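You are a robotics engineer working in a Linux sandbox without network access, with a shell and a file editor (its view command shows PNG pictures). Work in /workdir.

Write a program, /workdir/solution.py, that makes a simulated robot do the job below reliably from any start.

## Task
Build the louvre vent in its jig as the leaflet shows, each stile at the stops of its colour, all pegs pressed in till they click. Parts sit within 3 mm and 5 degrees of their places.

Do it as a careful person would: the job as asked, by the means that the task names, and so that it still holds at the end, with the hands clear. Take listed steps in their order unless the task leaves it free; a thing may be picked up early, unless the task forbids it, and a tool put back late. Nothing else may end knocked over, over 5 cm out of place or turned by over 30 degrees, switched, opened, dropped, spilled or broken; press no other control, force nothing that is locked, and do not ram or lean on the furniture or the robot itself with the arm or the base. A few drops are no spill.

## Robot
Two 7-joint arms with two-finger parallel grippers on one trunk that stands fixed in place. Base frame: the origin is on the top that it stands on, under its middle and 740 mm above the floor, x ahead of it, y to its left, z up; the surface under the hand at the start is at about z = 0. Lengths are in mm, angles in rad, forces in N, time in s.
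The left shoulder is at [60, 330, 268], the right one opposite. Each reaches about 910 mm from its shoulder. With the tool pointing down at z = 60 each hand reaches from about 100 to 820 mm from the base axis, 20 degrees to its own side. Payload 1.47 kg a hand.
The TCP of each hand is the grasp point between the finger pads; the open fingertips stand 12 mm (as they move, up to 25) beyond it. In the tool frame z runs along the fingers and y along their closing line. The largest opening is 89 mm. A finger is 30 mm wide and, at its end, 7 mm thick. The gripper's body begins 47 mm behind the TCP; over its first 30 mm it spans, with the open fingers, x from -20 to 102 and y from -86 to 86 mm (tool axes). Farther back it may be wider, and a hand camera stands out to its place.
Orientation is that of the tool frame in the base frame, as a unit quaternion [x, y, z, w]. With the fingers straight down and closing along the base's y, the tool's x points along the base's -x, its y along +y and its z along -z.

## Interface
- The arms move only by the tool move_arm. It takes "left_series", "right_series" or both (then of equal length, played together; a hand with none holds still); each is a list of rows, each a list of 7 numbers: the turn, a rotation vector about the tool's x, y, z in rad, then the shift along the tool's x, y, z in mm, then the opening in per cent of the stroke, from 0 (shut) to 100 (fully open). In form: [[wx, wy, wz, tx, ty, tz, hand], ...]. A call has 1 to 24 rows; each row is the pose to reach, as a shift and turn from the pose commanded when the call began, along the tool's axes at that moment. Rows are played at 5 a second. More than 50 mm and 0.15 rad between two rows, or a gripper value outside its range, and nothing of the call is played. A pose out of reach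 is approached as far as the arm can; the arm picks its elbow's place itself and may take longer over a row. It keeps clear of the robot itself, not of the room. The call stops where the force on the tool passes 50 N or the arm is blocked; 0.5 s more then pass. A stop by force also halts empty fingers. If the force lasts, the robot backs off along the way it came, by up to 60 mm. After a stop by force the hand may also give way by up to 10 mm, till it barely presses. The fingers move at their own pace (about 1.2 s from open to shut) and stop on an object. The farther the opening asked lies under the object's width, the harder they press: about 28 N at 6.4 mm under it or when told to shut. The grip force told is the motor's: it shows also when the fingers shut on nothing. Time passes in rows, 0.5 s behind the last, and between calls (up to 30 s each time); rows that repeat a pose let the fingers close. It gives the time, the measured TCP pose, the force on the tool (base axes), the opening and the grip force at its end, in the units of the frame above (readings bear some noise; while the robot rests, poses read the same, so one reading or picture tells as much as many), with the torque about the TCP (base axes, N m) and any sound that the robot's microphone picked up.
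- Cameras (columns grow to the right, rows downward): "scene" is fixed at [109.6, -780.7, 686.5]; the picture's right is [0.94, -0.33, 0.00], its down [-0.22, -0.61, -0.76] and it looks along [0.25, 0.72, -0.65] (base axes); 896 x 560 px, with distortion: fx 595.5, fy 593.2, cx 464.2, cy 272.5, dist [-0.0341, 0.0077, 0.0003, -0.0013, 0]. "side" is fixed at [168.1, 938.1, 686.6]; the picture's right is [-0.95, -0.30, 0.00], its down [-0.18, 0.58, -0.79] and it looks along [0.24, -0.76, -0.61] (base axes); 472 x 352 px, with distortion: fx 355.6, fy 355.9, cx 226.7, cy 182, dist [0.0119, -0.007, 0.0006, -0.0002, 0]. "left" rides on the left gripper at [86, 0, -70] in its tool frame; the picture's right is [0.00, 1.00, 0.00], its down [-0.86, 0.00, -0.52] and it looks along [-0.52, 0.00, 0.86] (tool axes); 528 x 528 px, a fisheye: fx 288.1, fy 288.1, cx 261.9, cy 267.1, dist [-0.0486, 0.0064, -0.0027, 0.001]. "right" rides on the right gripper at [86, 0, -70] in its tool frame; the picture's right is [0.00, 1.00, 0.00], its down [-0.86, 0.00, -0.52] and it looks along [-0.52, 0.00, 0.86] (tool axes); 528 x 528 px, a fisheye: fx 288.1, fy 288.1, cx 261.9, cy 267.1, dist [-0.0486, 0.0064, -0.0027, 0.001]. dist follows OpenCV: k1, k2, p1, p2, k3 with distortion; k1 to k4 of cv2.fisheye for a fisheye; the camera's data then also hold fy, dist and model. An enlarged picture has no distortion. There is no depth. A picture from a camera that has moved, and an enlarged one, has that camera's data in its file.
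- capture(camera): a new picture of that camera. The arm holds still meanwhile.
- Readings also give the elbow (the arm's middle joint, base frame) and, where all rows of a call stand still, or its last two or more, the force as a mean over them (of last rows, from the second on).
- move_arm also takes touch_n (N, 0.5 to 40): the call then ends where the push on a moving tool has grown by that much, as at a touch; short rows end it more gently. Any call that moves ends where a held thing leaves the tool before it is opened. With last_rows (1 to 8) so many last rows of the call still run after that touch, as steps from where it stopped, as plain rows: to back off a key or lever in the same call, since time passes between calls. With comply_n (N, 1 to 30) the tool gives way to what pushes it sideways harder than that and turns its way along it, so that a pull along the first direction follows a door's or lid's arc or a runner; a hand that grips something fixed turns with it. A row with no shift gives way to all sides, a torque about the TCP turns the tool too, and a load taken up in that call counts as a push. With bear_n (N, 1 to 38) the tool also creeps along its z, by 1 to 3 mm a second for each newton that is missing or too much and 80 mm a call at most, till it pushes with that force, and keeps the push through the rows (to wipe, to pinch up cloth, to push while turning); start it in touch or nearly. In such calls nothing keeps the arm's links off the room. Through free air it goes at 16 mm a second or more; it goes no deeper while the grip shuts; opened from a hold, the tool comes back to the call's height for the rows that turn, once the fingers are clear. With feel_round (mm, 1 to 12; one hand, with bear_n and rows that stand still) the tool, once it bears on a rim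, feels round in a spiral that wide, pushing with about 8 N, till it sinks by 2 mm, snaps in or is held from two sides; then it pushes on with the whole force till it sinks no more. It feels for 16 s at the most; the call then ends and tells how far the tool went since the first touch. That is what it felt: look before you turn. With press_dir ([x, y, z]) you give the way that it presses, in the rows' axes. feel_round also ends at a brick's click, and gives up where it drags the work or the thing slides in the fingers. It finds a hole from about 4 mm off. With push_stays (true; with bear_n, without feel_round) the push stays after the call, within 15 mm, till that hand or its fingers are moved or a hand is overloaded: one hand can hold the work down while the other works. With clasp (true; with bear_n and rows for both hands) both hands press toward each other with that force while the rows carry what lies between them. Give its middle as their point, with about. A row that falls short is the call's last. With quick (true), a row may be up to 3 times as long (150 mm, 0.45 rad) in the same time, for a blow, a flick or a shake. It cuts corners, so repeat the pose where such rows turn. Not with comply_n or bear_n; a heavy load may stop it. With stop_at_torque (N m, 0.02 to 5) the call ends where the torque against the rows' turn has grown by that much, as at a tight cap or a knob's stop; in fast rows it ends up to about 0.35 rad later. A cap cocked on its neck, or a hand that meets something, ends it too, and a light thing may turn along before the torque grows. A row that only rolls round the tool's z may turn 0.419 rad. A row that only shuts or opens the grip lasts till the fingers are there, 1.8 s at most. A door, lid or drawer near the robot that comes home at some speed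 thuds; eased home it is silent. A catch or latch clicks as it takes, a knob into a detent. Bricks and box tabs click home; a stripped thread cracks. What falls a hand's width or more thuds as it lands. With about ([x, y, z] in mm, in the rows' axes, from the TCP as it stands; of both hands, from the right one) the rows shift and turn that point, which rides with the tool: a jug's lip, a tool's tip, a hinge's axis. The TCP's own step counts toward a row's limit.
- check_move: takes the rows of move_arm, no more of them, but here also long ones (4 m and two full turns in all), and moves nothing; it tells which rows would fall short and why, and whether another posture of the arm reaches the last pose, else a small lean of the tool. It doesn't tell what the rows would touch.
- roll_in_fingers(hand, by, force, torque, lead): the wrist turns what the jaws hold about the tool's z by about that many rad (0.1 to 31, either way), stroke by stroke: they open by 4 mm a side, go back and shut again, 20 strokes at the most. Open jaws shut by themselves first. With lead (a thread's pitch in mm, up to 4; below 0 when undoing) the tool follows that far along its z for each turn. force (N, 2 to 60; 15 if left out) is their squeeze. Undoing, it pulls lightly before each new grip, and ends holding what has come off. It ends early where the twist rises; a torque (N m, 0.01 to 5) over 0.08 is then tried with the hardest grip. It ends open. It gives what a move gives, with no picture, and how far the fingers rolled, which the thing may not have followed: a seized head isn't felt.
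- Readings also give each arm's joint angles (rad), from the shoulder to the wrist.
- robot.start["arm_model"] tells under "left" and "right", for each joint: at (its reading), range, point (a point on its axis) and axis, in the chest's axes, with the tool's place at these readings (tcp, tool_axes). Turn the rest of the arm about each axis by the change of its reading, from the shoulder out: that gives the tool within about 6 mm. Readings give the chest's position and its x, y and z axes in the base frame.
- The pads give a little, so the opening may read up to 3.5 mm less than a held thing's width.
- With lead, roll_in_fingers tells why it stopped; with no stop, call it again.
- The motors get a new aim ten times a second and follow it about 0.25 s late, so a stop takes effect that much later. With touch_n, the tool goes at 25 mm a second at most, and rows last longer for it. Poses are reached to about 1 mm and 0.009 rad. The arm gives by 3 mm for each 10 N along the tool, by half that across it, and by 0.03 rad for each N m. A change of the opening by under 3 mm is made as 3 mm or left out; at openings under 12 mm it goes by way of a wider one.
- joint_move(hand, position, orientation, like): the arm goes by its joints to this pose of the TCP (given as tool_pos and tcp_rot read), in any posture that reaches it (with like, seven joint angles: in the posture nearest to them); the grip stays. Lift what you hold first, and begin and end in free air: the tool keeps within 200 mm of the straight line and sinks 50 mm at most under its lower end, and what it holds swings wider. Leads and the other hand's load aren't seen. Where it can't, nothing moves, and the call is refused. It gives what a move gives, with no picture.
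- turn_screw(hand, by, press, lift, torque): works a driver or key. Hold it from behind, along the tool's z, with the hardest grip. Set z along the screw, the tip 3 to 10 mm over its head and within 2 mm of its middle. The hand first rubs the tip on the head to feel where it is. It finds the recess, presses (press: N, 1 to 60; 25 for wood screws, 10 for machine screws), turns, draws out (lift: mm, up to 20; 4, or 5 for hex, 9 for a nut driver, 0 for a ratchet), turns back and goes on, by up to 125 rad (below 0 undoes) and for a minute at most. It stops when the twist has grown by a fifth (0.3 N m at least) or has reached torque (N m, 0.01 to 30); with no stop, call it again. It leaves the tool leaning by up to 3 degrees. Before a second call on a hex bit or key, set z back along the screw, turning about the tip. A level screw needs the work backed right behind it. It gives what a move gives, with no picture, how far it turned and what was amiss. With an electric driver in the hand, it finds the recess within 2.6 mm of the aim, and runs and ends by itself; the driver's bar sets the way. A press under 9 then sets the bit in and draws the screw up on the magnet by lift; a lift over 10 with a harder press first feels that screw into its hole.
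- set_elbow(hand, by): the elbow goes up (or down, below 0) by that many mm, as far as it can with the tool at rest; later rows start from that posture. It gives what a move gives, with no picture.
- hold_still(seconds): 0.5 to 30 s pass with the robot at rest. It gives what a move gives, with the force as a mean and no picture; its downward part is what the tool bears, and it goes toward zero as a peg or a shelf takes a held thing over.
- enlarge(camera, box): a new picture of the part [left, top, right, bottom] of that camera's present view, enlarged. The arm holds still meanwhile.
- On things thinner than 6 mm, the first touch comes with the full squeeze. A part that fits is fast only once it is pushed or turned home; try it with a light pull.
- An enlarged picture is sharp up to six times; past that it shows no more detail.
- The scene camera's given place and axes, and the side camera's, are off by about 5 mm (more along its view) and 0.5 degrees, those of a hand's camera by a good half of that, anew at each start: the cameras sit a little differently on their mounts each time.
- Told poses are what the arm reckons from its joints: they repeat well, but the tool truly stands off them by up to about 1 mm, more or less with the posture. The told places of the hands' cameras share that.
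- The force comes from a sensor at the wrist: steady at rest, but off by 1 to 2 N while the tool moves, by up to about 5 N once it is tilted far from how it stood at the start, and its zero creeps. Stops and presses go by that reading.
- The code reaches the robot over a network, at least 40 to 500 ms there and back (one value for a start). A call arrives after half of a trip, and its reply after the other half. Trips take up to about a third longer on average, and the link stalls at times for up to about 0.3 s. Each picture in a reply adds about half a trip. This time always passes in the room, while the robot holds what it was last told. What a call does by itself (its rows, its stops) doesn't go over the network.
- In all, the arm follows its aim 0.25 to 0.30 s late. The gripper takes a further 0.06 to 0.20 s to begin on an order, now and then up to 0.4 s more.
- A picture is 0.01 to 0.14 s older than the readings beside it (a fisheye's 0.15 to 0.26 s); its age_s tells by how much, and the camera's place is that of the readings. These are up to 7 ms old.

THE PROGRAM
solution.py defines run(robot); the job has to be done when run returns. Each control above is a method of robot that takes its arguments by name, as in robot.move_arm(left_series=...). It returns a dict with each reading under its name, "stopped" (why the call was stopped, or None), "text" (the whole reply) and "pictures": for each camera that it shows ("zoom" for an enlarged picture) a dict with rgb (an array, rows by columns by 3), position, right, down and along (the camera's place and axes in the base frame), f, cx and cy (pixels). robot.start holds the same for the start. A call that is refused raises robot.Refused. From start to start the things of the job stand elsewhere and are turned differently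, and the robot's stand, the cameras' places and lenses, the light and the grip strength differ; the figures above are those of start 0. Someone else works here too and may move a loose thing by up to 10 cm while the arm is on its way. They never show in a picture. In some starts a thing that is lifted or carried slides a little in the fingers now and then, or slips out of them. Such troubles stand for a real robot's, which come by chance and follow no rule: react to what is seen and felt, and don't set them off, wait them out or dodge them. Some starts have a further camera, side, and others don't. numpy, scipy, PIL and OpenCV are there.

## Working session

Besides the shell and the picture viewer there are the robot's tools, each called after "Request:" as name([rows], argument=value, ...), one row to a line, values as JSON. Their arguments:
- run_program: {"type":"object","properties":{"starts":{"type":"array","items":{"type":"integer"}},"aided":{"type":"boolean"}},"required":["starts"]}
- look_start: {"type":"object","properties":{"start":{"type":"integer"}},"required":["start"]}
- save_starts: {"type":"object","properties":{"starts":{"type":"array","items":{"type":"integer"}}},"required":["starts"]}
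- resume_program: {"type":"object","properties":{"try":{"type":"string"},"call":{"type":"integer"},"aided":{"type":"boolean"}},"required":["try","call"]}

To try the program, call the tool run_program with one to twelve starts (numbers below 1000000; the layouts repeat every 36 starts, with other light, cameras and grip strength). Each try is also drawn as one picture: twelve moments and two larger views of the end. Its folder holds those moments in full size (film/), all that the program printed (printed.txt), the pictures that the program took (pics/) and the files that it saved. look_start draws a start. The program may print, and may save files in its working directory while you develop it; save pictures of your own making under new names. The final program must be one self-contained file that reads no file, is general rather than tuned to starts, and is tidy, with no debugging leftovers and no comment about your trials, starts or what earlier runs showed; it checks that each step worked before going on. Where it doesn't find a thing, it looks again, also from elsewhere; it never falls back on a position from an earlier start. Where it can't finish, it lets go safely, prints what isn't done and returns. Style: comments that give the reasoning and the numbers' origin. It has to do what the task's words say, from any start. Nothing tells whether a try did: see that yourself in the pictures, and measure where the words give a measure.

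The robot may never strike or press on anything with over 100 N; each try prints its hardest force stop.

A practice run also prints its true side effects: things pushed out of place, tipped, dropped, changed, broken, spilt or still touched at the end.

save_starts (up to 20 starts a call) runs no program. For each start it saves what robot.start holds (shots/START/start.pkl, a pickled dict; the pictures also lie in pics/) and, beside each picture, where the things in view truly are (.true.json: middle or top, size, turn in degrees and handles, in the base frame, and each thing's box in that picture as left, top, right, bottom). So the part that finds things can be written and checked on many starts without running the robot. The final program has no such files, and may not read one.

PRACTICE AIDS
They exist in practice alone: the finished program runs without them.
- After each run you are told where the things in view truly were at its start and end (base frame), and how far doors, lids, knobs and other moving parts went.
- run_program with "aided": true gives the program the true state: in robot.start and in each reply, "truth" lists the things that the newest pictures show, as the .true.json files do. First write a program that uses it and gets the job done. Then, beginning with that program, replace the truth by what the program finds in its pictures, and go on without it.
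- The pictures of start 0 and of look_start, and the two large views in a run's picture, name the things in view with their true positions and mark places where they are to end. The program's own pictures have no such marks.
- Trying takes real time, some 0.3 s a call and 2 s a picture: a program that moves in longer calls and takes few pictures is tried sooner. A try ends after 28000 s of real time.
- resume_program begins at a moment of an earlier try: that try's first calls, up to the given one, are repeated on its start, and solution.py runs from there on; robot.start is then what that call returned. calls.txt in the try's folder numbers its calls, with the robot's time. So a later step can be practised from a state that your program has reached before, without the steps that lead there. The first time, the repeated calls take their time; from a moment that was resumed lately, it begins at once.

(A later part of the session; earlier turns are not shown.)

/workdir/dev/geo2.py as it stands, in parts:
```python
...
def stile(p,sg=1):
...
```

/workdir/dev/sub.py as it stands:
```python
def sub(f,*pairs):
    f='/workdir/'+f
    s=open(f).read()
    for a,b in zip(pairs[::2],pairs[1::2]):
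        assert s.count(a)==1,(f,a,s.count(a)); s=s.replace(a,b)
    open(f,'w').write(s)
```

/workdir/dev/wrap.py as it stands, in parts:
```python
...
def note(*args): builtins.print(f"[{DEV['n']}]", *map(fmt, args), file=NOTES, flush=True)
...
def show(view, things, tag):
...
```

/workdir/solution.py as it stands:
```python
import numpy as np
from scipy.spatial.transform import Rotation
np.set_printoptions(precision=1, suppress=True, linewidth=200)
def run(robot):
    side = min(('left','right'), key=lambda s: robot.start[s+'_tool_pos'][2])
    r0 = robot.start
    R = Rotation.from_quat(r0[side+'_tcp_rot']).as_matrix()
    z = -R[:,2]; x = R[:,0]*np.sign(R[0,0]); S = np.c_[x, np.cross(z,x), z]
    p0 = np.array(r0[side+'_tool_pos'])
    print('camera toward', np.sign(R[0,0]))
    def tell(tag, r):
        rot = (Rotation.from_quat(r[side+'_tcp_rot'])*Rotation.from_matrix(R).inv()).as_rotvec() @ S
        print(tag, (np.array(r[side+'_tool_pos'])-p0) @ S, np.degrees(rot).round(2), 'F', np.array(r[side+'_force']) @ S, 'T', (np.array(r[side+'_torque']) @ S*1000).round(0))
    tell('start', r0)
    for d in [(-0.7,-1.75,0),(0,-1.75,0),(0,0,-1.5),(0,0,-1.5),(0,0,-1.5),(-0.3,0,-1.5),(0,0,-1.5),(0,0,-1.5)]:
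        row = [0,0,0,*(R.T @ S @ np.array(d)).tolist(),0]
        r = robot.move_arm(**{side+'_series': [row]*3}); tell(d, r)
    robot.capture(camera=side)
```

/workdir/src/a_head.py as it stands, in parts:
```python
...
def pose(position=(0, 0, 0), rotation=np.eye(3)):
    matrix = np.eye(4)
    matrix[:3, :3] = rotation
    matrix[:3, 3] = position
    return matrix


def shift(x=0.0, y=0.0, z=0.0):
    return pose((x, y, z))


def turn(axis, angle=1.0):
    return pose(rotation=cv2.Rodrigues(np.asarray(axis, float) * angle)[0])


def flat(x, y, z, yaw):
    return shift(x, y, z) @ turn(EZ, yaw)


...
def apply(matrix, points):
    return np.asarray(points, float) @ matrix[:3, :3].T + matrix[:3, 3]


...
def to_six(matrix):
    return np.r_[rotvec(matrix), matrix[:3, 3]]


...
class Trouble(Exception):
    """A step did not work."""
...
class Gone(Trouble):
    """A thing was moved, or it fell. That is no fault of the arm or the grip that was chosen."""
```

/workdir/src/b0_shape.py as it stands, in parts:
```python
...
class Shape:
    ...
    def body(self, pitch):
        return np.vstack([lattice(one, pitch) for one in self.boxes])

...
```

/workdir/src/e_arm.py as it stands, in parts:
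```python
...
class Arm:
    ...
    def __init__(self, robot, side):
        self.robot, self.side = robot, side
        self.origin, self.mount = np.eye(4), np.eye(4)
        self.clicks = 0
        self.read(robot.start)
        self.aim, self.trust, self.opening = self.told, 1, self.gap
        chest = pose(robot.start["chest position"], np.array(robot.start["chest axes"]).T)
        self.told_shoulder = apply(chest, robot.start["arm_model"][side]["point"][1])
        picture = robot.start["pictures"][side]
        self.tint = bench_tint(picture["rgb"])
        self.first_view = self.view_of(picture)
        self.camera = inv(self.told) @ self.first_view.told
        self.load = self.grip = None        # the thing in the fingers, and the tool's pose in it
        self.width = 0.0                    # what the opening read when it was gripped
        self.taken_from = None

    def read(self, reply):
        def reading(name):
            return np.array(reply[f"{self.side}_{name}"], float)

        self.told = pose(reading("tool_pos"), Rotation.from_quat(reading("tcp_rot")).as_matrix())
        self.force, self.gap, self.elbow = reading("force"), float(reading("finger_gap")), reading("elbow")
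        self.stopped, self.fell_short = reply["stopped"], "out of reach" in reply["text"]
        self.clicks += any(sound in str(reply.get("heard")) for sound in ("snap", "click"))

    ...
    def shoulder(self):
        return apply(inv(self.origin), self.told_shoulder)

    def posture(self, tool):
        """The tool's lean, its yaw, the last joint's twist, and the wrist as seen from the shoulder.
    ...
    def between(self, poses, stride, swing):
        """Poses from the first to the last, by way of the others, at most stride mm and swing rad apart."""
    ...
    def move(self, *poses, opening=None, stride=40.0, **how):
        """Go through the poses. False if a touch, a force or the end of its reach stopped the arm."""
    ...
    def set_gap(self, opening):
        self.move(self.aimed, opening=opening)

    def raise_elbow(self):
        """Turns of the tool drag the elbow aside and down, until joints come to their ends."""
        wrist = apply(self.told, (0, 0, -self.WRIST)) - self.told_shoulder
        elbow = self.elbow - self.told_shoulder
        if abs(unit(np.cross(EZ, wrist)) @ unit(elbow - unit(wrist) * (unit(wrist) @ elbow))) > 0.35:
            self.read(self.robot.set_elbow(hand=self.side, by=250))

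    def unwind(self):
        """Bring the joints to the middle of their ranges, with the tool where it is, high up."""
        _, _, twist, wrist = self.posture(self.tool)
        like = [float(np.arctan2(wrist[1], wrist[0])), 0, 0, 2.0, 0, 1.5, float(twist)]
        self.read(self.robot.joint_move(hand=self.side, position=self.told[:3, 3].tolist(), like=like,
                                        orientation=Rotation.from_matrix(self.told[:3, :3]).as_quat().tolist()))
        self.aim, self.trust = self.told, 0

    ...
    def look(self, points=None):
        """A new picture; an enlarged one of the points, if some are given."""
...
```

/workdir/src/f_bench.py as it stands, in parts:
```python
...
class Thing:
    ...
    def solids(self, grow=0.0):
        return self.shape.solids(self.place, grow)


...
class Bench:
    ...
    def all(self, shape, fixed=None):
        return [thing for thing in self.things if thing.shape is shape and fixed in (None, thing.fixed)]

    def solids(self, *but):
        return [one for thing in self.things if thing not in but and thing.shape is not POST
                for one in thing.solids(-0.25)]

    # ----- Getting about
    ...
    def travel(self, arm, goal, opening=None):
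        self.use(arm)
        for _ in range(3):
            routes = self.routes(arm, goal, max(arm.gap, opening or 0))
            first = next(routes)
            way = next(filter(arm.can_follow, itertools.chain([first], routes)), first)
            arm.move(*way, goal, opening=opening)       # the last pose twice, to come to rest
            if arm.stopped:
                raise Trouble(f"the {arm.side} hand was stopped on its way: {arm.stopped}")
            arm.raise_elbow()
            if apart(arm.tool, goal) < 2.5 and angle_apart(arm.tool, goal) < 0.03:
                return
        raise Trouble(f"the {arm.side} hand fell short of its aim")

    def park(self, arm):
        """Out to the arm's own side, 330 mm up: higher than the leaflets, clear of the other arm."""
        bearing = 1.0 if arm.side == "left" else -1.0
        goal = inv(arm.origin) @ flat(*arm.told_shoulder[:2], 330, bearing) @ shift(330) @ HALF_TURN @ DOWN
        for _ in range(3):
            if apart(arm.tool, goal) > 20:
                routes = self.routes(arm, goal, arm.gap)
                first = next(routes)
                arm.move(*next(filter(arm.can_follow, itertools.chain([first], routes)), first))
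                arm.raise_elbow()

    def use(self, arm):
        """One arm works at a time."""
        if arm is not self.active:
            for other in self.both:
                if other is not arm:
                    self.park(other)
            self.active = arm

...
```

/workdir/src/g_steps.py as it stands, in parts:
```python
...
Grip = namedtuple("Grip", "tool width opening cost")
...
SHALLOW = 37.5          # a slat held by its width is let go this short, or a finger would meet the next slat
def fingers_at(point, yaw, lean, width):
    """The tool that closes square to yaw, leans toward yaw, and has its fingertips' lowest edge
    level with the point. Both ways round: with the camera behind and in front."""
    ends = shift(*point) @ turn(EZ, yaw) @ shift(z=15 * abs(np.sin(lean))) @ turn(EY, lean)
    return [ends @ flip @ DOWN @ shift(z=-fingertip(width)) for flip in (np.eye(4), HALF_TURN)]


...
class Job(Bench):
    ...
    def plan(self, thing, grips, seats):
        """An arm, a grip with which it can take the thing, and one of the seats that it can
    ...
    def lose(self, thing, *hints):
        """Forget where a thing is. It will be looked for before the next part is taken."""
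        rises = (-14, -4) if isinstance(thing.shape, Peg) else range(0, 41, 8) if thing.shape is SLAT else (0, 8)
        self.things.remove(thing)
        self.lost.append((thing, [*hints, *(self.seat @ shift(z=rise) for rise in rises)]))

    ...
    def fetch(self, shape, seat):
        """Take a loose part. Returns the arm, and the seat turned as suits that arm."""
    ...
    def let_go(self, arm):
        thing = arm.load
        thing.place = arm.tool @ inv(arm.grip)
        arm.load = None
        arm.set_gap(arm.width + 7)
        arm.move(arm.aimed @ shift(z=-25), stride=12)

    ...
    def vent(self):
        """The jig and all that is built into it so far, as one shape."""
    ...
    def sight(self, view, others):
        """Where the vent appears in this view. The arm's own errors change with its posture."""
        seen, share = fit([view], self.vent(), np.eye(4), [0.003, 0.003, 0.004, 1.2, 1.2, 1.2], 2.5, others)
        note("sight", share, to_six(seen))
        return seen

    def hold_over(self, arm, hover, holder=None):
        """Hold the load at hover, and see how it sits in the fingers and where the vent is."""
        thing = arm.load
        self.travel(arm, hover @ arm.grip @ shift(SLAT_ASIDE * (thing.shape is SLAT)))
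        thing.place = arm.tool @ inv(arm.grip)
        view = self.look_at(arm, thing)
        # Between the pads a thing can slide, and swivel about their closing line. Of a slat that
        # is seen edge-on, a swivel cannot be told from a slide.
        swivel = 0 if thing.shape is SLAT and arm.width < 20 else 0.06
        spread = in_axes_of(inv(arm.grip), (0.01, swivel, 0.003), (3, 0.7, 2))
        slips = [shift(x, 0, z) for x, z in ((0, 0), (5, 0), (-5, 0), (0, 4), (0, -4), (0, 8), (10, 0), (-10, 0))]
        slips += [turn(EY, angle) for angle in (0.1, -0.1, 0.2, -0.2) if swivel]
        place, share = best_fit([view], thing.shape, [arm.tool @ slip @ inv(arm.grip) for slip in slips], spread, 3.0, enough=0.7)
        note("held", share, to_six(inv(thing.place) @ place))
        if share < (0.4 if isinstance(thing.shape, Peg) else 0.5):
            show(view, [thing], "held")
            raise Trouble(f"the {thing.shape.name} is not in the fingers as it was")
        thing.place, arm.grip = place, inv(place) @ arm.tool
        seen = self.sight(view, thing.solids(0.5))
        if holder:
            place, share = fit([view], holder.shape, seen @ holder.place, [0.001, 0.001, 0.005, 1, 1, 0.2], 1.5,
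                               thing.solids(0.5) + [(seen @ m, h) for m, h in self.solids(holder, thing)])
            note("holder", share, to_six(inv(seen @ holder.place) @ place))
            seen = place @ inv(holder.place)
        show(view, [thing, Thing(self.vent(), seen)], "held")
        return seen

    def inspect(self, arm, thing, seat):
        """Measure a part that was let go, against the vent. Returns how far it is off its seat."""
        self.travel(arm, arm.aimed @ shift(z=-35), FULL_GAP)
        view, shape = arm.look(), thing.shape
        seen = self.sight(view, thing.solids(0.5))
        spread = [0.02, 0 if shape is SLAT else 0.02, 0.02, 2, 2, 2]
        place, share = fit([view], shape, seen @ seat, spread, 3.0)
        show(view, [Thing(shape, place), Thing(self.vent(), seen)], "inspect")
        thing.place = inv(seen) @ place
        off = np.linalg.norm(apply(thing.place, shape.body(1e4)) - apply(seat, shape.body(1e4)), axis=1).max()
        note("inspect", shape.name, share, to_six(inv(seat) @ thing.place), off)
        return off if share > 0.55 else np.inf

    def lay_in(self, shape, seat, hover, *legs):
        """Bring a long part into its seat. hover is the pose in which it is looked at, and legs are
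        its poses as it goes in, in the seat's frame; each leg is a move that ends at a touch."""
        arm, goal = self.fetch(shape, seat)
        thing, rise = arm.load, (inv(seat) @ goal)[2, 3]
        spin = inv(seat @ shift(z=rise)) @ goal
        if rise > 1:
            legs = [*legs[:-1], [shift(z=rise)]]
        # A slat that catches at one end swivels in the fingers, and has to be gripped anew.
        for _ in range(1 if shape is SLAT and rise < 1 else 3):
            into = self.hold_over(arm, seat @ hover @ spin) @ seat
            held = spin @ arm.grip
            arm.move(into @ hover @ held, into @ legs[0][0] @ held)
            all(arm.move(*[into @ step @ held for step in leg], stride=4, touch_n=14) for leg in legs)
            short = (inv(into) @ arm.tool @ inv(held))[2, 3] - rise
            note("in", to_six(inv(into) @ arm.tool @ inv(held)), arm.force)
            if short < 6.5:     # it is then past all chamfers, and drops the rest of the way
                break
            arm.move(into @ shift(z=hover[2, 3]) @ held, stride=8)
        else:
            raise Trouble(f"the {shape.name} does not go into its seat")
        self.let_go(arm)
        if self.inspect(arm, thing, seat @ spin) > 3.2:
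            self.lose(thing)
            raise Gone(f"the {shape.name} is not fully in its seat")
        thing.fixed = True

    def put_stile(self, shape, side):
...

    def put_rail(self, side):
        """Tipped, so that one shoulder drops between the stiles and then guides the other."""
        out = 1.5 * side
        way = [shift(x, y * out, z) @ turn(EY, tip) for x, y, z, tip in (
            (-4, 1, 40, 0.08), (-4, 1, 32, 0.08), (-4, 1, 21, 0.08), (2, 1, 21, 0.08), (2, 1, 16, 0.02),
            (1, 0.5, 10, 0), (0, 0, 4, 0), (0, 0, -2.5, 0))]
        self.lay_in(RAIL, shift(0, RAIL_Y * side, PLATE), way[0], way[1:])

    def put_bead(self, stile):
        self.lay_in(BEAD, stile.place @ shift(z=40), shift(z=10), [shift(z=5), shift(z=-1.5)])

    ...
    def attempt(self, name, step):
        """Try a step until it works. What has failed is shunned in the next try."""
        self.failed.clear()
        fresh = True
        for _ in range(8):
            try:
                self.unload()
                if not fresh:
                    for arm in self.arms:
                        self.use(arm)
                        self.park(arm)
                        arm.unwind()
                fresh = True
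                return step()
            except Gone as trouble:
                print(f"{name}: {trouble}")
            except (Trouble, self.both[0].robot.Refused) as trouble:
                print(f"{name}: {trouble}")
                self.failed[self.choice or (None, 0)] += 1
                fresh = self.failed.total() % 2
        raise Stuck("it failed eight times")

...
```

View /tmp/a.png

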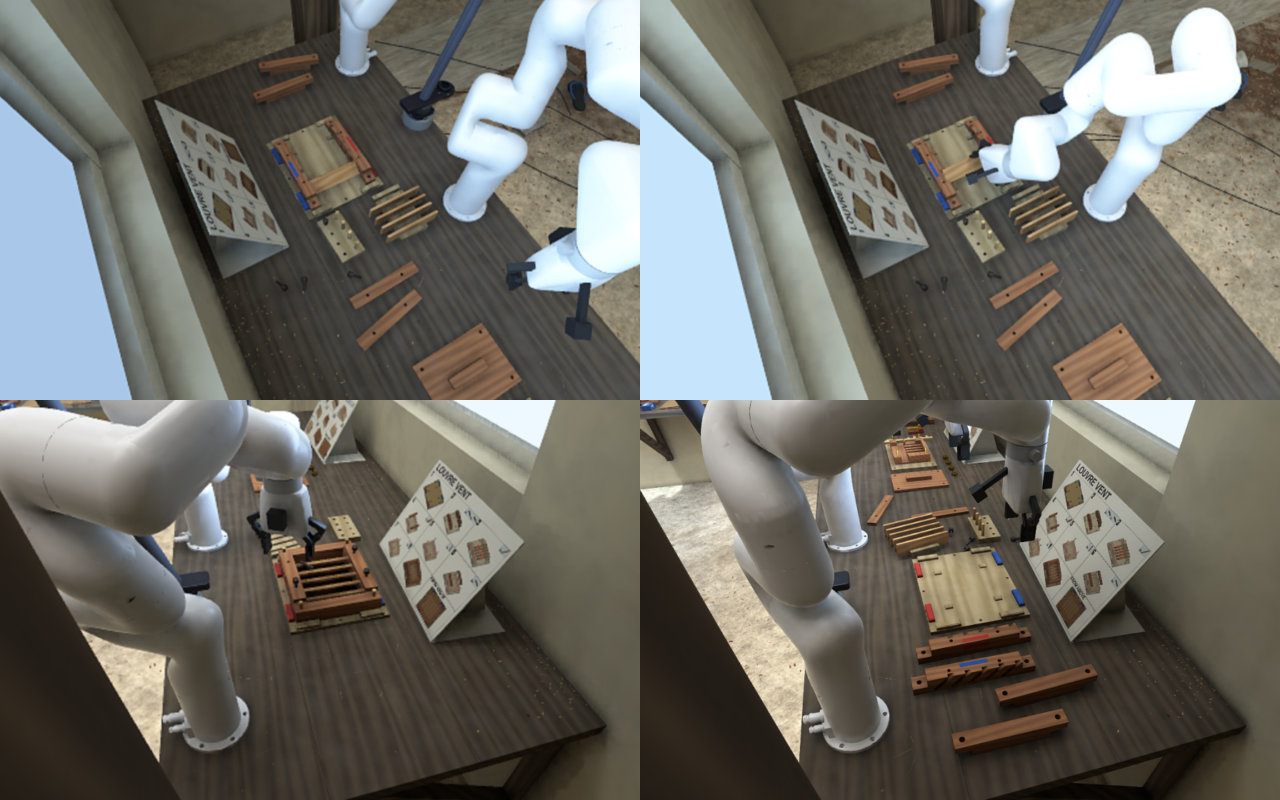

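```bash
cd /workdir; cp -r src src_018; python3 - <<'EOF'
import sys; sys.path.insert(0,'dev')
from sub import sub
sub('src/e_arm.py',
'''        self.told_shoulder = apply(chest, robot.start["arm_model"][side]["point"][1])
''','''        model = robot.start["arm_model"][side]
        self.told_shoulder = apply(chest, model["point"][1])
        self.sense = float(np.sign(model["axis"][0][2]))        # one arm is the other's mirror image
''',
'''        self.stopped, self.fell_short = reply["stopped"], "out of reach" in reply["text"]
''','''        self.joints = reading("joint angles")
        self.stopped, self.fell_short = reply["stopped"], "out of reach" in reply["text"]
''',
'''    def unwind(self):
        """Bring the joints to the middle of their ranges, with the tool where it is, high up."""
        _, _, twist, wrist = self.posture(self.tool)
        like = [float(np.arctan2(wrist[1], wrist[0])), 0, 0, 2.0, 0, 1.5, float(twist)]
''','''    def sweep(self, *poses, opening=None):
        """A long move. A swinging arm leaves its elbow behind, where it may meet the room, so
        the elbow is raised each time the wrist has gone about half a radian round the shoulder."""
        path, part = self.between([self.aimed, *poses], 40, 0.12), []
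        for tool in path:
            part.append(tool)
            start, end = self.posture(self.aimed)[3][:2], self.posture(tool)[3][:2]
            if tool is path[-1] or np.linalg.norm(end - start) > 0.45 * np.linalg.norm(start):
                if not self.move(*part, opening=opening):
                    return
                self.raise_elbow()
                part = []

    @property
    def wound(self):
        """The upper arm has rolled over. The joints then work near their ends."""
        return abs(self.joints[2]) > 2

    def unwind(self):
        """Bring the joints to the middle of their ranges, with the tool where it is, high up."""
        _, _, twist, wrist = self.posture(self.tool)
        like = [self.sense * float(np.arctan2(wrist[1], wrist[0])), 0, 0, 2.0, 0, 1.5, self.sense * float(twist)]
''')
sub('src/f_bench.py',
'''            arm.move(*way, goal, opening=opening)       # the last pose twice, to come to rest
            if arm.stopped:
                raise Trouble(f"the {arm.side} hand was stopped on its way: {arm.stopped}")
            arm.raise_elbow()
''','''            arm.sweep(*way, goal, opening=opening)      # the last pose twice, to come to rest
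            if arm.stopped:
                raise Trouble(f"the {arm.side} hand was stopped on its way: {arm.stopped}")
            arm.raise_elbow()
''',
'''                arm.move(*next(filter(arm.can_follow, itertools.chain([first], routes)), first))
''','''                arm.sweep(*next(filter(arm.can_follow, itertools.chain([first], routes)), first))
''')
s=open('src/g_steps.py').read()
i,j=s.index("    def inspect(self"),s.index("    def put_rail(self")
s=s[:i]+'''    def inspect(self, arm, thing, seat):
        """Measure a part that was let go, against the vent. Returns how far it is off its seat."""
        self.travel(arm, arm.aimed @ shift(z=-35), FULL_GAP)
        view, shape = arm.look(), thing.shape
        seen = self.sight(view, thing.solids(0.5))
        place, share = fit([view], shape, seen @ seat, [0.02, 0.02, 0.02, 2, 2, 2], 3.0, self.solids(thing, seen=seen))
        show(view, [Thing(shape, place), Thing(self.vent(), seen)], "inspect")
        thing.place = inv(seen) @ place
        off = np.linalg.norm(apply(thing.place, shape.body(1e4)) - apply(seat, shape.body(1e4)), axis=1).max()
        note("inspect", shape.name, share, to_six(inv(seat) @ thing.place), off)
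        return off if share > 0.55 else np.inf

    def lay_in(self, shape, seat, hover, *way):
        """Bring a long part into its seat. hover is the pose in which it is looked at, and way are
        its poses as it goes in, all in the seat's frame."""
        arm, goal = self.fetch(shape, seat)
        thing, spin = arm.load, inv(seat) @ goal
        for _ in range(3):
            into = self.hold_over(arm, seat @ hover @ spin) @ seat
            held = spin @ arm.grip
            arm.move(into @ hover @ held, into @ way[0] @ held)
            arm.move(*[into @ step @ held for step in way], stride=4, touch_n=14)
            note("in", to_six(inv(into) @ arm.tool @ inv(held)), arm.force)
            if (inv(into) @ arm.tool @ inv(held))[2, 3] < 6.5:      # past all chamfers, it drops the rest of the way
                break
            arm.move(into @ shift(z=hover[2, 3]) @ held, stride=8)
        else:
            raise Trouble(f"the {shape.name} does not go into its seat")
        self.let_go(arm)
        if self.inspect(arm, thing, goal) > 3.2:
            self.lose(thing)
            raise Gone(f"the {shape.name} is not fully in its seat")
        thing.fixed = True

    def put_stile(self, shape, side):
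        """The stops' chamfers lead it in."""
        self.lay_in(shape, flat(STILE_X * side, 0, PLATE, -np.pi / 2), shift(z=22), shift(z=14), shift(z=-2.5))

    def put_slat(self, k):
        """A slat has 1 mm of play each way, no more than the arm's own errors.

        So it goes in tipped: one end into its groove's mouth, along to that groove's floor, then
        the other end. A groove's lower wall reaches 9 mm further out than its upper one, and there
        the slat is let down onto that wall. It then slides under the upper wall's sharp lip by its
        own weight. If it were pushed down, friction at one end could wedge it like a drawer.
        """
        stiles = self.all(RED_STILE) + self.all(BLUE_STILE)
        ends = [apply(stile.place, (k * GROOVE_PITCH + GROOVE_MOUTH, 0, 40)) for stile in stiles]
        mouth = pose((ends[0] + ends[1]) / 2) @ turn(EZ, np.arctan2(*(ends[1] - ends[0])[1::-1]))
        seat = mouth @ turn(EX, np.pi / 4) @ shift(z=22 - GROOVE_LENGTH)
        arm, goal = self.fetch(SLAT, seat)
        slat, spin = arm.load, pose(rotation=(inv(seat) @ goal)[:3, :3])
        into = self.hold_over(arm, seat @ shift(-1.5, 2.3, 68) @ spin) @ seat
        held = spin @ arm.grip

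        def follow(steps, **how):
            """Steps are along the slat, off the groove's middle, out of the seat, and a tip."""
            poses = [into @ shift(x, y, z) @ turn(EY, tip) @ held for x, y, z, tip in steps]
            if not arm.move(*poses, **how):
                arm.move(into @ shift(0, 2.3, 68) @ held, stride=8)
                raise Trouble("the slat does not go into its grooves")

        follow([(-1.5, 2.3, 68, 0), (-1.5, 2.3, 61, 0.05)])
        entry = [(-1.5, 2.3, 50.5, 0.05), (1.5, 2.3, 50.5, 0.05), (1.5, 2.3, 46.5, 0), (0.3, 2.3, 46.5, 0)]
        follow(np.repeat(entry, 2, axis=0), stride=4, touch_n=14)
        note("in", to_six(inv(into) @ arm.tool @ inv(held)), arm.force)
        if arm.width < 20:
            # Opened by twice 2.3 mm, the lower pad lines up with the lower wall, and bears the slat.
            arm.load = None
            arm.set_gap(12.6)
            arm.move(into @ shift(0.3, 2.3, 18) @ held, stride=4, touch_n=6)
            arm.move(into @ shift(0.3, 1, 46) @ held, opening=15, stride=12)
        else:
            follow([(0, -2, 46.5, 0)] * 3 + [(0, -2, 41, 0), (0, -0.5, SHALLOW, 0)], stride=4, touch_n=20)
            self.let_go(arm)
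        slat.place = seat
        self.push_home(slat)
        slat.fixed = True

    def push_home(self, slat):
        """Feel for a slat's upper edge with the shut fingertips, and push it home if it hangs."""
        grips = [Grip(tool, 0, 0, 0) for tool in fingers_at((0, 0, 22), 0, 0, 0)]
        choice = self.plan(slat, grips, [slat.place])
        if choice:
            arm, home = choice[0], slat.place @ choice[1].tool
            self.travel(arm, home @ shift(z=-30), 0)
            touched = not arm.move(home @ shift(z=5), stride=5, touch_n=3)
            note("touch", to_six(inv(home) @ arm.tool), arm.force)
            if touched and (inv(home) @ arm.tool)[2, 3] < -3:
                arm.move(home @ shift(z=5), stride=3, touch_n=10)
                note("push", to_six(inv(home) @ arm.tool), arm.force)
            short = -(inv(home) @ arm.tool)[2, 3]
            arm.move(home @ shift(z=-35), stride=12)
        if not choice or not touched or short > 3:
            self.lose(slat)
            raise Gone("the slat is not fully in its grooves")

'''+s[j:]
open('src/g_steps.py','w').write(s)
sub('src/g_steps.py',
"self.lay_in(RAIL, shift(0, RAIL_Y * side, PLATE), way[0], way[1:])","self.lay_in(RAIL, shift(0, RAIL_Y * side, PLATE), *way)",
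"shift(z=10), [shift(z=5), shift(z=-1.5)])","shift(z=10), shift(z=5), shift(z=-1.5))",
"thing.solids(0.5) + [(seen @ m, h) for m, h in self.solids(holder, thing)])","thing.solids(0.5) + self.solids(holder, thing, seen=seen))",
'''                if not fresh:
                    for arm in self.arms:
                        self.use(arm)
''','''                for arm in self.arms:
                    if arm.wound or not fresh:
                        self.use(arm)
''')
sub('src/f_bench.py',
'''    def solids(self, *but):
        return [one for thing in self.things if thing not in but and thing.shape is not POST
                for one in thing.solids(-0.25)]
''','''    def solids(self, *but, seen=np.eye(4)):
        """The boxes of all things but some, for what they hide. seen is where the jig appears."""
        return [(seen @ middle, half) for thing in self.things if thing not in but and thing.shape is not POST
                for middle, half in thing.solids(-0.25)]
''')
EOF
sed -n '/    def attempt/,/raise Stuck/p' src/g_steps.py
awk '/===== 23 button/,0' runs/018_start0/notes.txt | grep -v -E "cand|true-est|sight|holder|fallen|close" | cut -c1-130 | sed 's/np.float64//g' | head -75
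```

```text
    def attempt(self, name, step):
        """Try a step until it works. What has failed is shunned in the next try."""
        self.failed.clear()
        fresh = True
        for _ in range(8):
            try:
                self.unload()
                for arm in self.arms:
                    if arm.wound or not fresh:
                        self.use(arm)
                        self.park(arm)
                        arm.unwind()
                fresh = True
                return step()
            except Gone as trouble:
                print(f"{name}: {trouble}")
            except (Trouble, self.both[0].robot.Refused) as trouble:
                print(f"{name}: {trouble}")
                self.failed[self.choice or (None, 0)] += 1
                fresh = self.failed.total() % 2
        raise Stuck("it failed eight times")
[454] ===== 23 button peg 798s
[456] take <[-102.    -0.2 -148.1] [-23.5  -0.1  22.5]> ((16.0), (26.0), 2.2)
[459] confirm button peg left 0.62 <[ 0.1  0.7 -0. ] [-1.3 -1.2 -0.8]>
[461] confirm button peg left 0.67 <[-0.1 -0.4  0. ] [0.1 0.1 0.6]>
[475] take <[ -0.3 149.3   0.1] [-18.6  -0.1  42.9]> ((16.0), (26.0), 0.0)
[479] confirm button peg right 0.70 <[-0.1  0.3  0.2] [0.4 1.9 0.6]>
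[481] confirm button peg right 0.68 <[-0.1  0.6 -0. ] [-0.4 -0.5  0.3]>
[486] held 0.63 <[-0.6 -0.4 -0. ] [1.1 0.8 0.2]>
[488] in 12.43 <[ 0.  -0.2 -0.1] [-0.4  0.1 -1. ]> [ 0.8 -0.3 -0.1]
[492] held 0.70 <[ 0.1  0.2 -0. ] [-0.6  0.  -0.6]>
[494] in 12.96 <[-0.   0.  -0.1] [  0.2  -0.2 -13.8]> [ 0.2  0.3 -0.5]
[497] ===== 24 button peg 903s
[502] take <[102.1  -0.2 148.1] [-23.5   0.1  22.5]> ((16.0), (26.0), 2.2)
[505] confirm button peg left 0.64 <[-0.2  0.6 -0. ] [-1.4 -0.8  0.3]>
[507] confirm button peg left 0.73 <[-0.1  0.   0. ] [ 0.9  0.6 -1.1]>
[510] !! button peg: the button peg was not gripped
[515] confirm button peg left 0.68 <[-0.5 -0.8  0. ] [ 0.2 -0.1  0. ]>
[516] confirm button peg left 0.60 <[-0.5 -0.5  0. ] [-0.3  0.5  0.3]>
[519] take <[ -86.9   -0.  -157.6] [-22.1  -0.   18. ]> ((16.0), (21.0), 3.2)
[522] confirm button peg left 0.59 <[ 0.5 -0.8  0. ] [2.4 0.6 0. ]>
[524] confirm button peg left 0.61 <[-0.5  0.7 -0. ] [-2.4 -0.4 -0.3]>
[528] !! button peg: the button peg slipped out of the fingers
[539] take <[  0.1 148.7  -0. ] [-18.8   0.   42.8]> ((16.0), (26.0), 0.0)
[543] confirm button peg right 0.71 <[-0.  -0.4 -0. ] [-0.2  1.7  1.2]>
[545] confirm button peg right 0.69 <[-0.1  0.5 -0. ] [-0.6 -0.4  0.3]>
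[551] held 0.79 <[ 0.  0. -0.] [-1.4  0.5 -0.1]>
[553] in 11.70 <[-0.1  0.1 -0.2] [  0.3   0.1 -11.5]> [0.1 0.2 1.6]
[556] ===== 25 button peg 1001s
[564] take <[ -0.3 149.    0.1] [-18.7  -0.1  42.8]> ((16.0), (26.0), 0.0)
[569] confirm button peg left 0.68 <[ 0.2  0.3 -0. ] [1.3 0.8 0.2]>
[571] confirm button peg left 0.68 <[0.  0.6 0. ] [-0.8 -0.2  0.4]>
[576] held 0.76 <[-0.5 -0.5 -0. ] [ 0.6  0.9 -1. ]>
[578] in 12.06 <[-0.1 -0.1 -0. ] [ -0.5   0.1 -12.7]> [-0.2  0.7  0.4]
[581] ===== 26 button peg 1059s
[583] take <[  0.1 149.7  -0. ] [-18.5   0.   43. ]> ((16.0), (26.0), 0.0)
[587] confirm button peg left 0.68 <[ 0.3  0.9 -0. ] [1.8 1.  0.3]>
[589] confirm button peg left 0.64 <[0.  0.6 0. ] [-0.4 -0.3  0.3]>
[595] held 0.68 <[-0.8 -0.  -0. ] [-0.3  1.1 -1. ]>
[597] in 12.72 <[-0.1  0.1 -0.2] [  0.1   0.2 -12.9]> [-0.2  1.3  0.7]
[600] ===== 27 button peg 1115s
[606] touch <[0.  0.  0.1] [  0.8  -0.1 -10.1]> [-0.1  0.7  0.5]
[607] press <[-0.3  0.1  0.1] [ 2.  -1.   0.2]> [-0.3  0.8 18.6] 1
[608] ===== 28 button peg 1144s
[614] touch <[-0.  -0.1  0.1] [  0.5  -0.9 -14.4]> [0.  0.8 1.5]
[615] press <[0.2 0.4 0.2] [  2.   -2.6 -13.8]> [ 0.   0.5 21.3] 0
[616] press <[0.5 0.6 0.3] [  3.1  -3.7 -13.2]> [-0.1  2.1 38. ] 0
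[617] !! button peg: the button peg did not click
[623] take <[155.9  90.   -0. ] [ 0.   0.  52.4]> ((16.0), (26.0), 0)
[626] confirm button peg right 0.27 <[-0.5  1.1  0. ] [ 1.2  0.2 -0.8]>
[626] !! button peg: the button peg is not where it was seen
[650] take <[-173.9   46.6    0. ] [ 0.  -0.  52.4]> ((16.0), (26.0), 0)
[653] confirm button peg right 0.61 <[ 0.4  0.1 -4.5] [0.4 0.8 1.4]>
[655] confirm button peg right 0.58 <[-0.4  0.2  0.4] [-0.1  0.1  0. ]>
[660] held 0.55 <[-1.3  0.  -0. ] [-0.6 -0.4 -0.5]>
[662] in 15.00 <[-0.2 -0.4 -0.2] [ 0.9 -0.4 -2. ]> [0.7 0.2 0.7]
[666] held 0.56 <[ 0.4  0.4 -0. ] [-0.5  0.7 -0.5]>
[668] in 15.00 <[ 0.3  0.1 -0.2] [ 0.3 -0.  -3.3]> [0.6 0.2 0.3]
[669] felt <[-0.2 -0.8 -0. ] [ -2.5  -2.2 -26.5]> [0.9 0.5 0.5]
[675] take <[-173.9   46.6    0. ] [ 0.  -0.  52.4]> ((16.0), (26.0), 0)
[678] confirm button peg right 0.65 <[2.1 0.7 0.1] [-1.4  0.2 -6. ]>
[680] confirm button peg right 0.63 <[-0.  -0.7 -0. ] [-0.3  0.7 -0.7]>
[682] eased <[ 0.2  0.3 -0.8] [-0.4  1.3  4.6]> [0.3 0.7 1. ] 1
[684] ===== 29 button peg 1412s
[692] touch <[-0.   0.1  0.2] [ -0.1   0.7 -10.2]> [0.1 0.9 0.1]
[693] press <[-0.1  0.1  0.1] [-0.2  1.4  0.2]> [-3.6  3.3 22.1] 1
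[694] ===== 30 button peg 1444s
[699] touch <[-0.3  0.1 -0.1] [-0.2 -0.6  3.5]> [-0.1  1.   0.4]
[700] !! button peg: the button peg is not in its hole
[710] take <[-120.    -0.4 -133.8] [-19.4  -0.1  39.6]> ((16.0), (26.0), 2.7)
[713] confirm button peg right 0.73 <[-0.   0.7 -0. ] [ 0.6  0.6 -1.5]>
[715] confirm button peg right 0.72 <[-0.1 -0.9  0. ] [-0.1 -0.1  0.3]>
[724] take <[ -0.6 149.7   0.2] [-18.5  -0.1  43. ]> ((16.0), (26.0), 0.0)
[729] confirm button peg right 0.72 <[-0.5  0.7  0.8] [0.6 0.1 0.9]>
[731] confirm button peg right 0.74 <[-0.1  0.5 -0. ] [-0.4 -0.  -0. ]>
[736] held 0.77 <[ 0.8 -0.2  0. ] [-0.6 -0.3  0.7]>
```

```bash
cd /workdir; ls; wc -l src/*.py dev/*.py; cat build.py; cat dev/wrap.py
```

```text
build.py
dev
mont.py
pics
runs
shots
solution.py
src
src_016
src_018
start0
stats.py
    93 src/a_head.py
   326 src/b0_shape.py
   159 src/c_vision.py
   130 src/d_find.py
   188 src/e_arm.py
   431 src/f_bench.py
   617 src/g_steps.py
    22 dev/base.py
    26 dev/col.py
    15 dev/cv.py
    14 dev/fake.py
    86 dev/geo.py
    59 dev/geo2.py
    12 dev/lib.py
    25 dev/m1.py
    27 dev/m2.py
    14 dev/m3.py
    20 dev/maps.py
    41 dev/off.py
    17 dev/slatf.py
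     6 dev/sub.py
    15 dev/t1.py
    18 dev/t_find.py
    26 dev/t_find2.py
    20 dev/t_find3.py
    85 dev/wrap.py
    42 dev/x1.py
    55 dev/x2.py
    50 dev/x3.py
    13 dev/x4.py
    24 dev/x5.py
    12 dev/x6.py
    15 dev/x7.py
    10 dev/y1.py
    29 dev/y2.py
    13 dev/y3.py
    18 dev/y4.py
  2773 total
import sys,glob,base64,zlib,re
# build.py [last=N] [state=path] | final
a=dict(x.split('=') if '=' in x else (x,1) for x in sys.argv[1:])
src=''.join(open(f).read() for f in sorted(glob.glob('/workdir/src/*.py')))
if 'final' in a:
    src=re.sub(r'^ *(note|show)\(.*\n','',src,flags=re.M)
else:
    st=base64.b64encode(zlib.compress(open(glob.glob(a['state'])[0],'rb').read())).decode() if 'state' in a else ''
    if st: print(glob.glob(a['state']))
    src+=f"\nSTATE={st!r}\nLAST={a.get('last',99)}\nSKIP={[s for s in a.get('skip','').split(',') if s]}\n"+open('/workdir/dev/wrap.py').read()
compile(src,'solution.py','exec')
open('/workdir/solution.py','w').write(src)

# ======== development wrapper ========
import pickle, base64, time, traceback, zlib
np.set_printoptions(precision=2, suppress=True, linewidth=220)
DEV = dict(n=0, shown=0)
def fmt(a):
    if isinstance(a, (float, np.floating)): return f"{a:.2f}"
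    if isinstance(a, np.ndarray) and a.shape == (6,): return f"<{np.degrees(a[:3]).round(1)} {a[3:].round(1)}>"
    return str(a).replace("\n", " / ")
NOTES = open("notes.txt", "w")
import builtins
def note(*args): builtins.print(f"[{DEV['n']}]", *map(fmt, args), file=NOTES, flush=True)
def print(*args, file=None, **kw):
    if file: return builtins.print(*args, file=file, **kw)
    note("!!", *args); builtins.print(f"[{DEV['n']}]", *args)
def show(view, things, tag):
    s = 2 if view.rgb.shape[0] < 600 else 1
    im = cv2.resize(view.rgb.astype(np.uint8), None, fx=s, fy=s, interpolation=cv2.INTER_CUBIC)
    for k, t in enumerate(things):
        _, px, *_ = drawn_edges(view, t.shape, t.place, things[0].solids(0.5) if k else ())
        for u in px: cv2.circle(im, tuple(np.round(((u + 0.5) * s - 0.5) * 16).astype(int)), 14, (0, 255, 0) if k == 0 else (0, 200, 255), -1, cv2.LINE_AA, 4)
    DEV['shown'] += 1
    if DEV.get('truth') and tag != 'found':
        o = DEV['job'].active.origin; m = apply(o, things[0].middle)
        c = [t for t in DEV['truth'] if things[0].shape.name.split()[-1] in t['name'] and 'centre' in t]
        if c:
            t = min(c, key=lambda t: np.linalg.norm(t['centre'] - m)); np.linalg.norm(t['centre'] - m) < 25 and note("      true-est", tag, ((t['centre'] - m) @ o[:3, :3]).round(1))
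    cv2.imwrite(f"o{DEV['n']:04d}_{tag}{DEV['shown'] if tag == 'found' else ''}.jpg", im[..., ::-1])
class Logged:
    def __init__(self, robot):
        self.r, self.start, self.Refused = robot, robot.start, robot.Refused
        self.log = open("log.txt", "w")
    def __getattr__(self, name):
        def call(**kw):
            DEV['n'] += 1
            t = time.time()
            try: r = getattr(self.r, name)(**kw)
            except self.Refused as e:
                print(DEV['n'], name, "REFUSED", e, file=self.log, flush=True); note("REFUSED", name, e); raise
            side = next((k[:-7] for k in kw if k.endswith("_series")), kw.get("hand"))
            out = [DEV['n'], name, side, {k: (len(v) if k.endswith("_series") else v) for k, v in kw.items()}, f"{time.time() - t:.1f}s"]
            if side and side + "_tool_pos" in r:
                out += [r['clock']] + [np.array(r[f"{side}_{k}"]) for k in ("tool_pos", "force", "finger_gap", "joint angles")] + [r['stopped']]
                extra = {k: v for k, v in r.items() if k not in self.start and k != 'truth' and 'joints allow' not in k}
                if extra: out.append(extra)
            elif name == "check_move": out.append(r['text'][:200])
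            if r.get('truth'): DEV['truth'] = r['truth']
            print(*out, file=self.log, flush=True)
            return r
        return call
SHAPES = {s.name: s for s in globals().copy().values() if isinstance(s, Shape)}
def dump(job, k):
    st = dict(k=k, n=DEV['n'], active=job.active and job.active.side, things=[(t.shape.name, {a: b for a, b in vars(t).items() if a not in ('shape', 'views')}) for t in job.things],
              arms=[{a: b for a, b in vars(arm).items() if a not in ('robot', 'first_view', 'load')} for arm in job.both], back=job.back, working=[a.side for a in job.arms],
              first=[{a: b for a, b in job.both[0].robot.start['pictures'][s].items() if a != 'rgb'} for s in ('right', 'left')],
              start={a: b for a, b in job.both[0].robot.start.items() if a not in ('pictures', 'text', 'truth')})
    pickle.dump(st, open(f"state{k:02d}_{DEV['n']}.pkl", "wb"))
def run(robot):
    robot = Logged(robot); first = 0
    if STATE:
        st = pickle.loads(zlib.decompress(base64.b64decode(STATE)))
        robot.start = dict(st['start'], text='', pictures={s: dict(p, rgb=np.zeros((528, 528, 3), np.uint8) + 60) for s, p in zip(('right', 'left'), st['first'])})
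    job = DEV['job'] = Job(robot)
    if STATE:
        first, DEV['n'] = st['k'], st['n']
        job.back, job.arms = st['back'], [a for a in job.both if a.side in st['working']]
        for arm, d in zip(job.both, st['arms']):
            vars(arm).update(d)
            if arm.side == st['active']: job.active = arm
        for name, d in st['things']:
            t = Thing(SHAPES[name], None); vars(t).update(d); job.things.append(t)
    t0 = time.time()
    try:
        for k, (name, step) in enumerate(job.steps()):
            if k < first or any(s in name for s in SKIP): continue
            dump(job, k)
            if k >= LAST: break
            note("=====", k, name, f"{time.time() - t0:.0f}s")
            (job.attempt(name, step) if hasattr(job, 'attempt') else step())
        else:
            dump(job, k + 1); note("===== ALL DONE")
    except Exception:
        print(traceback.format_exc()[-500:])
    if hasattr(job, 'finish') and LAST > 50: job.finish()
    print("end", k, name, f"{time.time() - t0:.0f}s", f"cpu {time.process_time():.0f}s")
```

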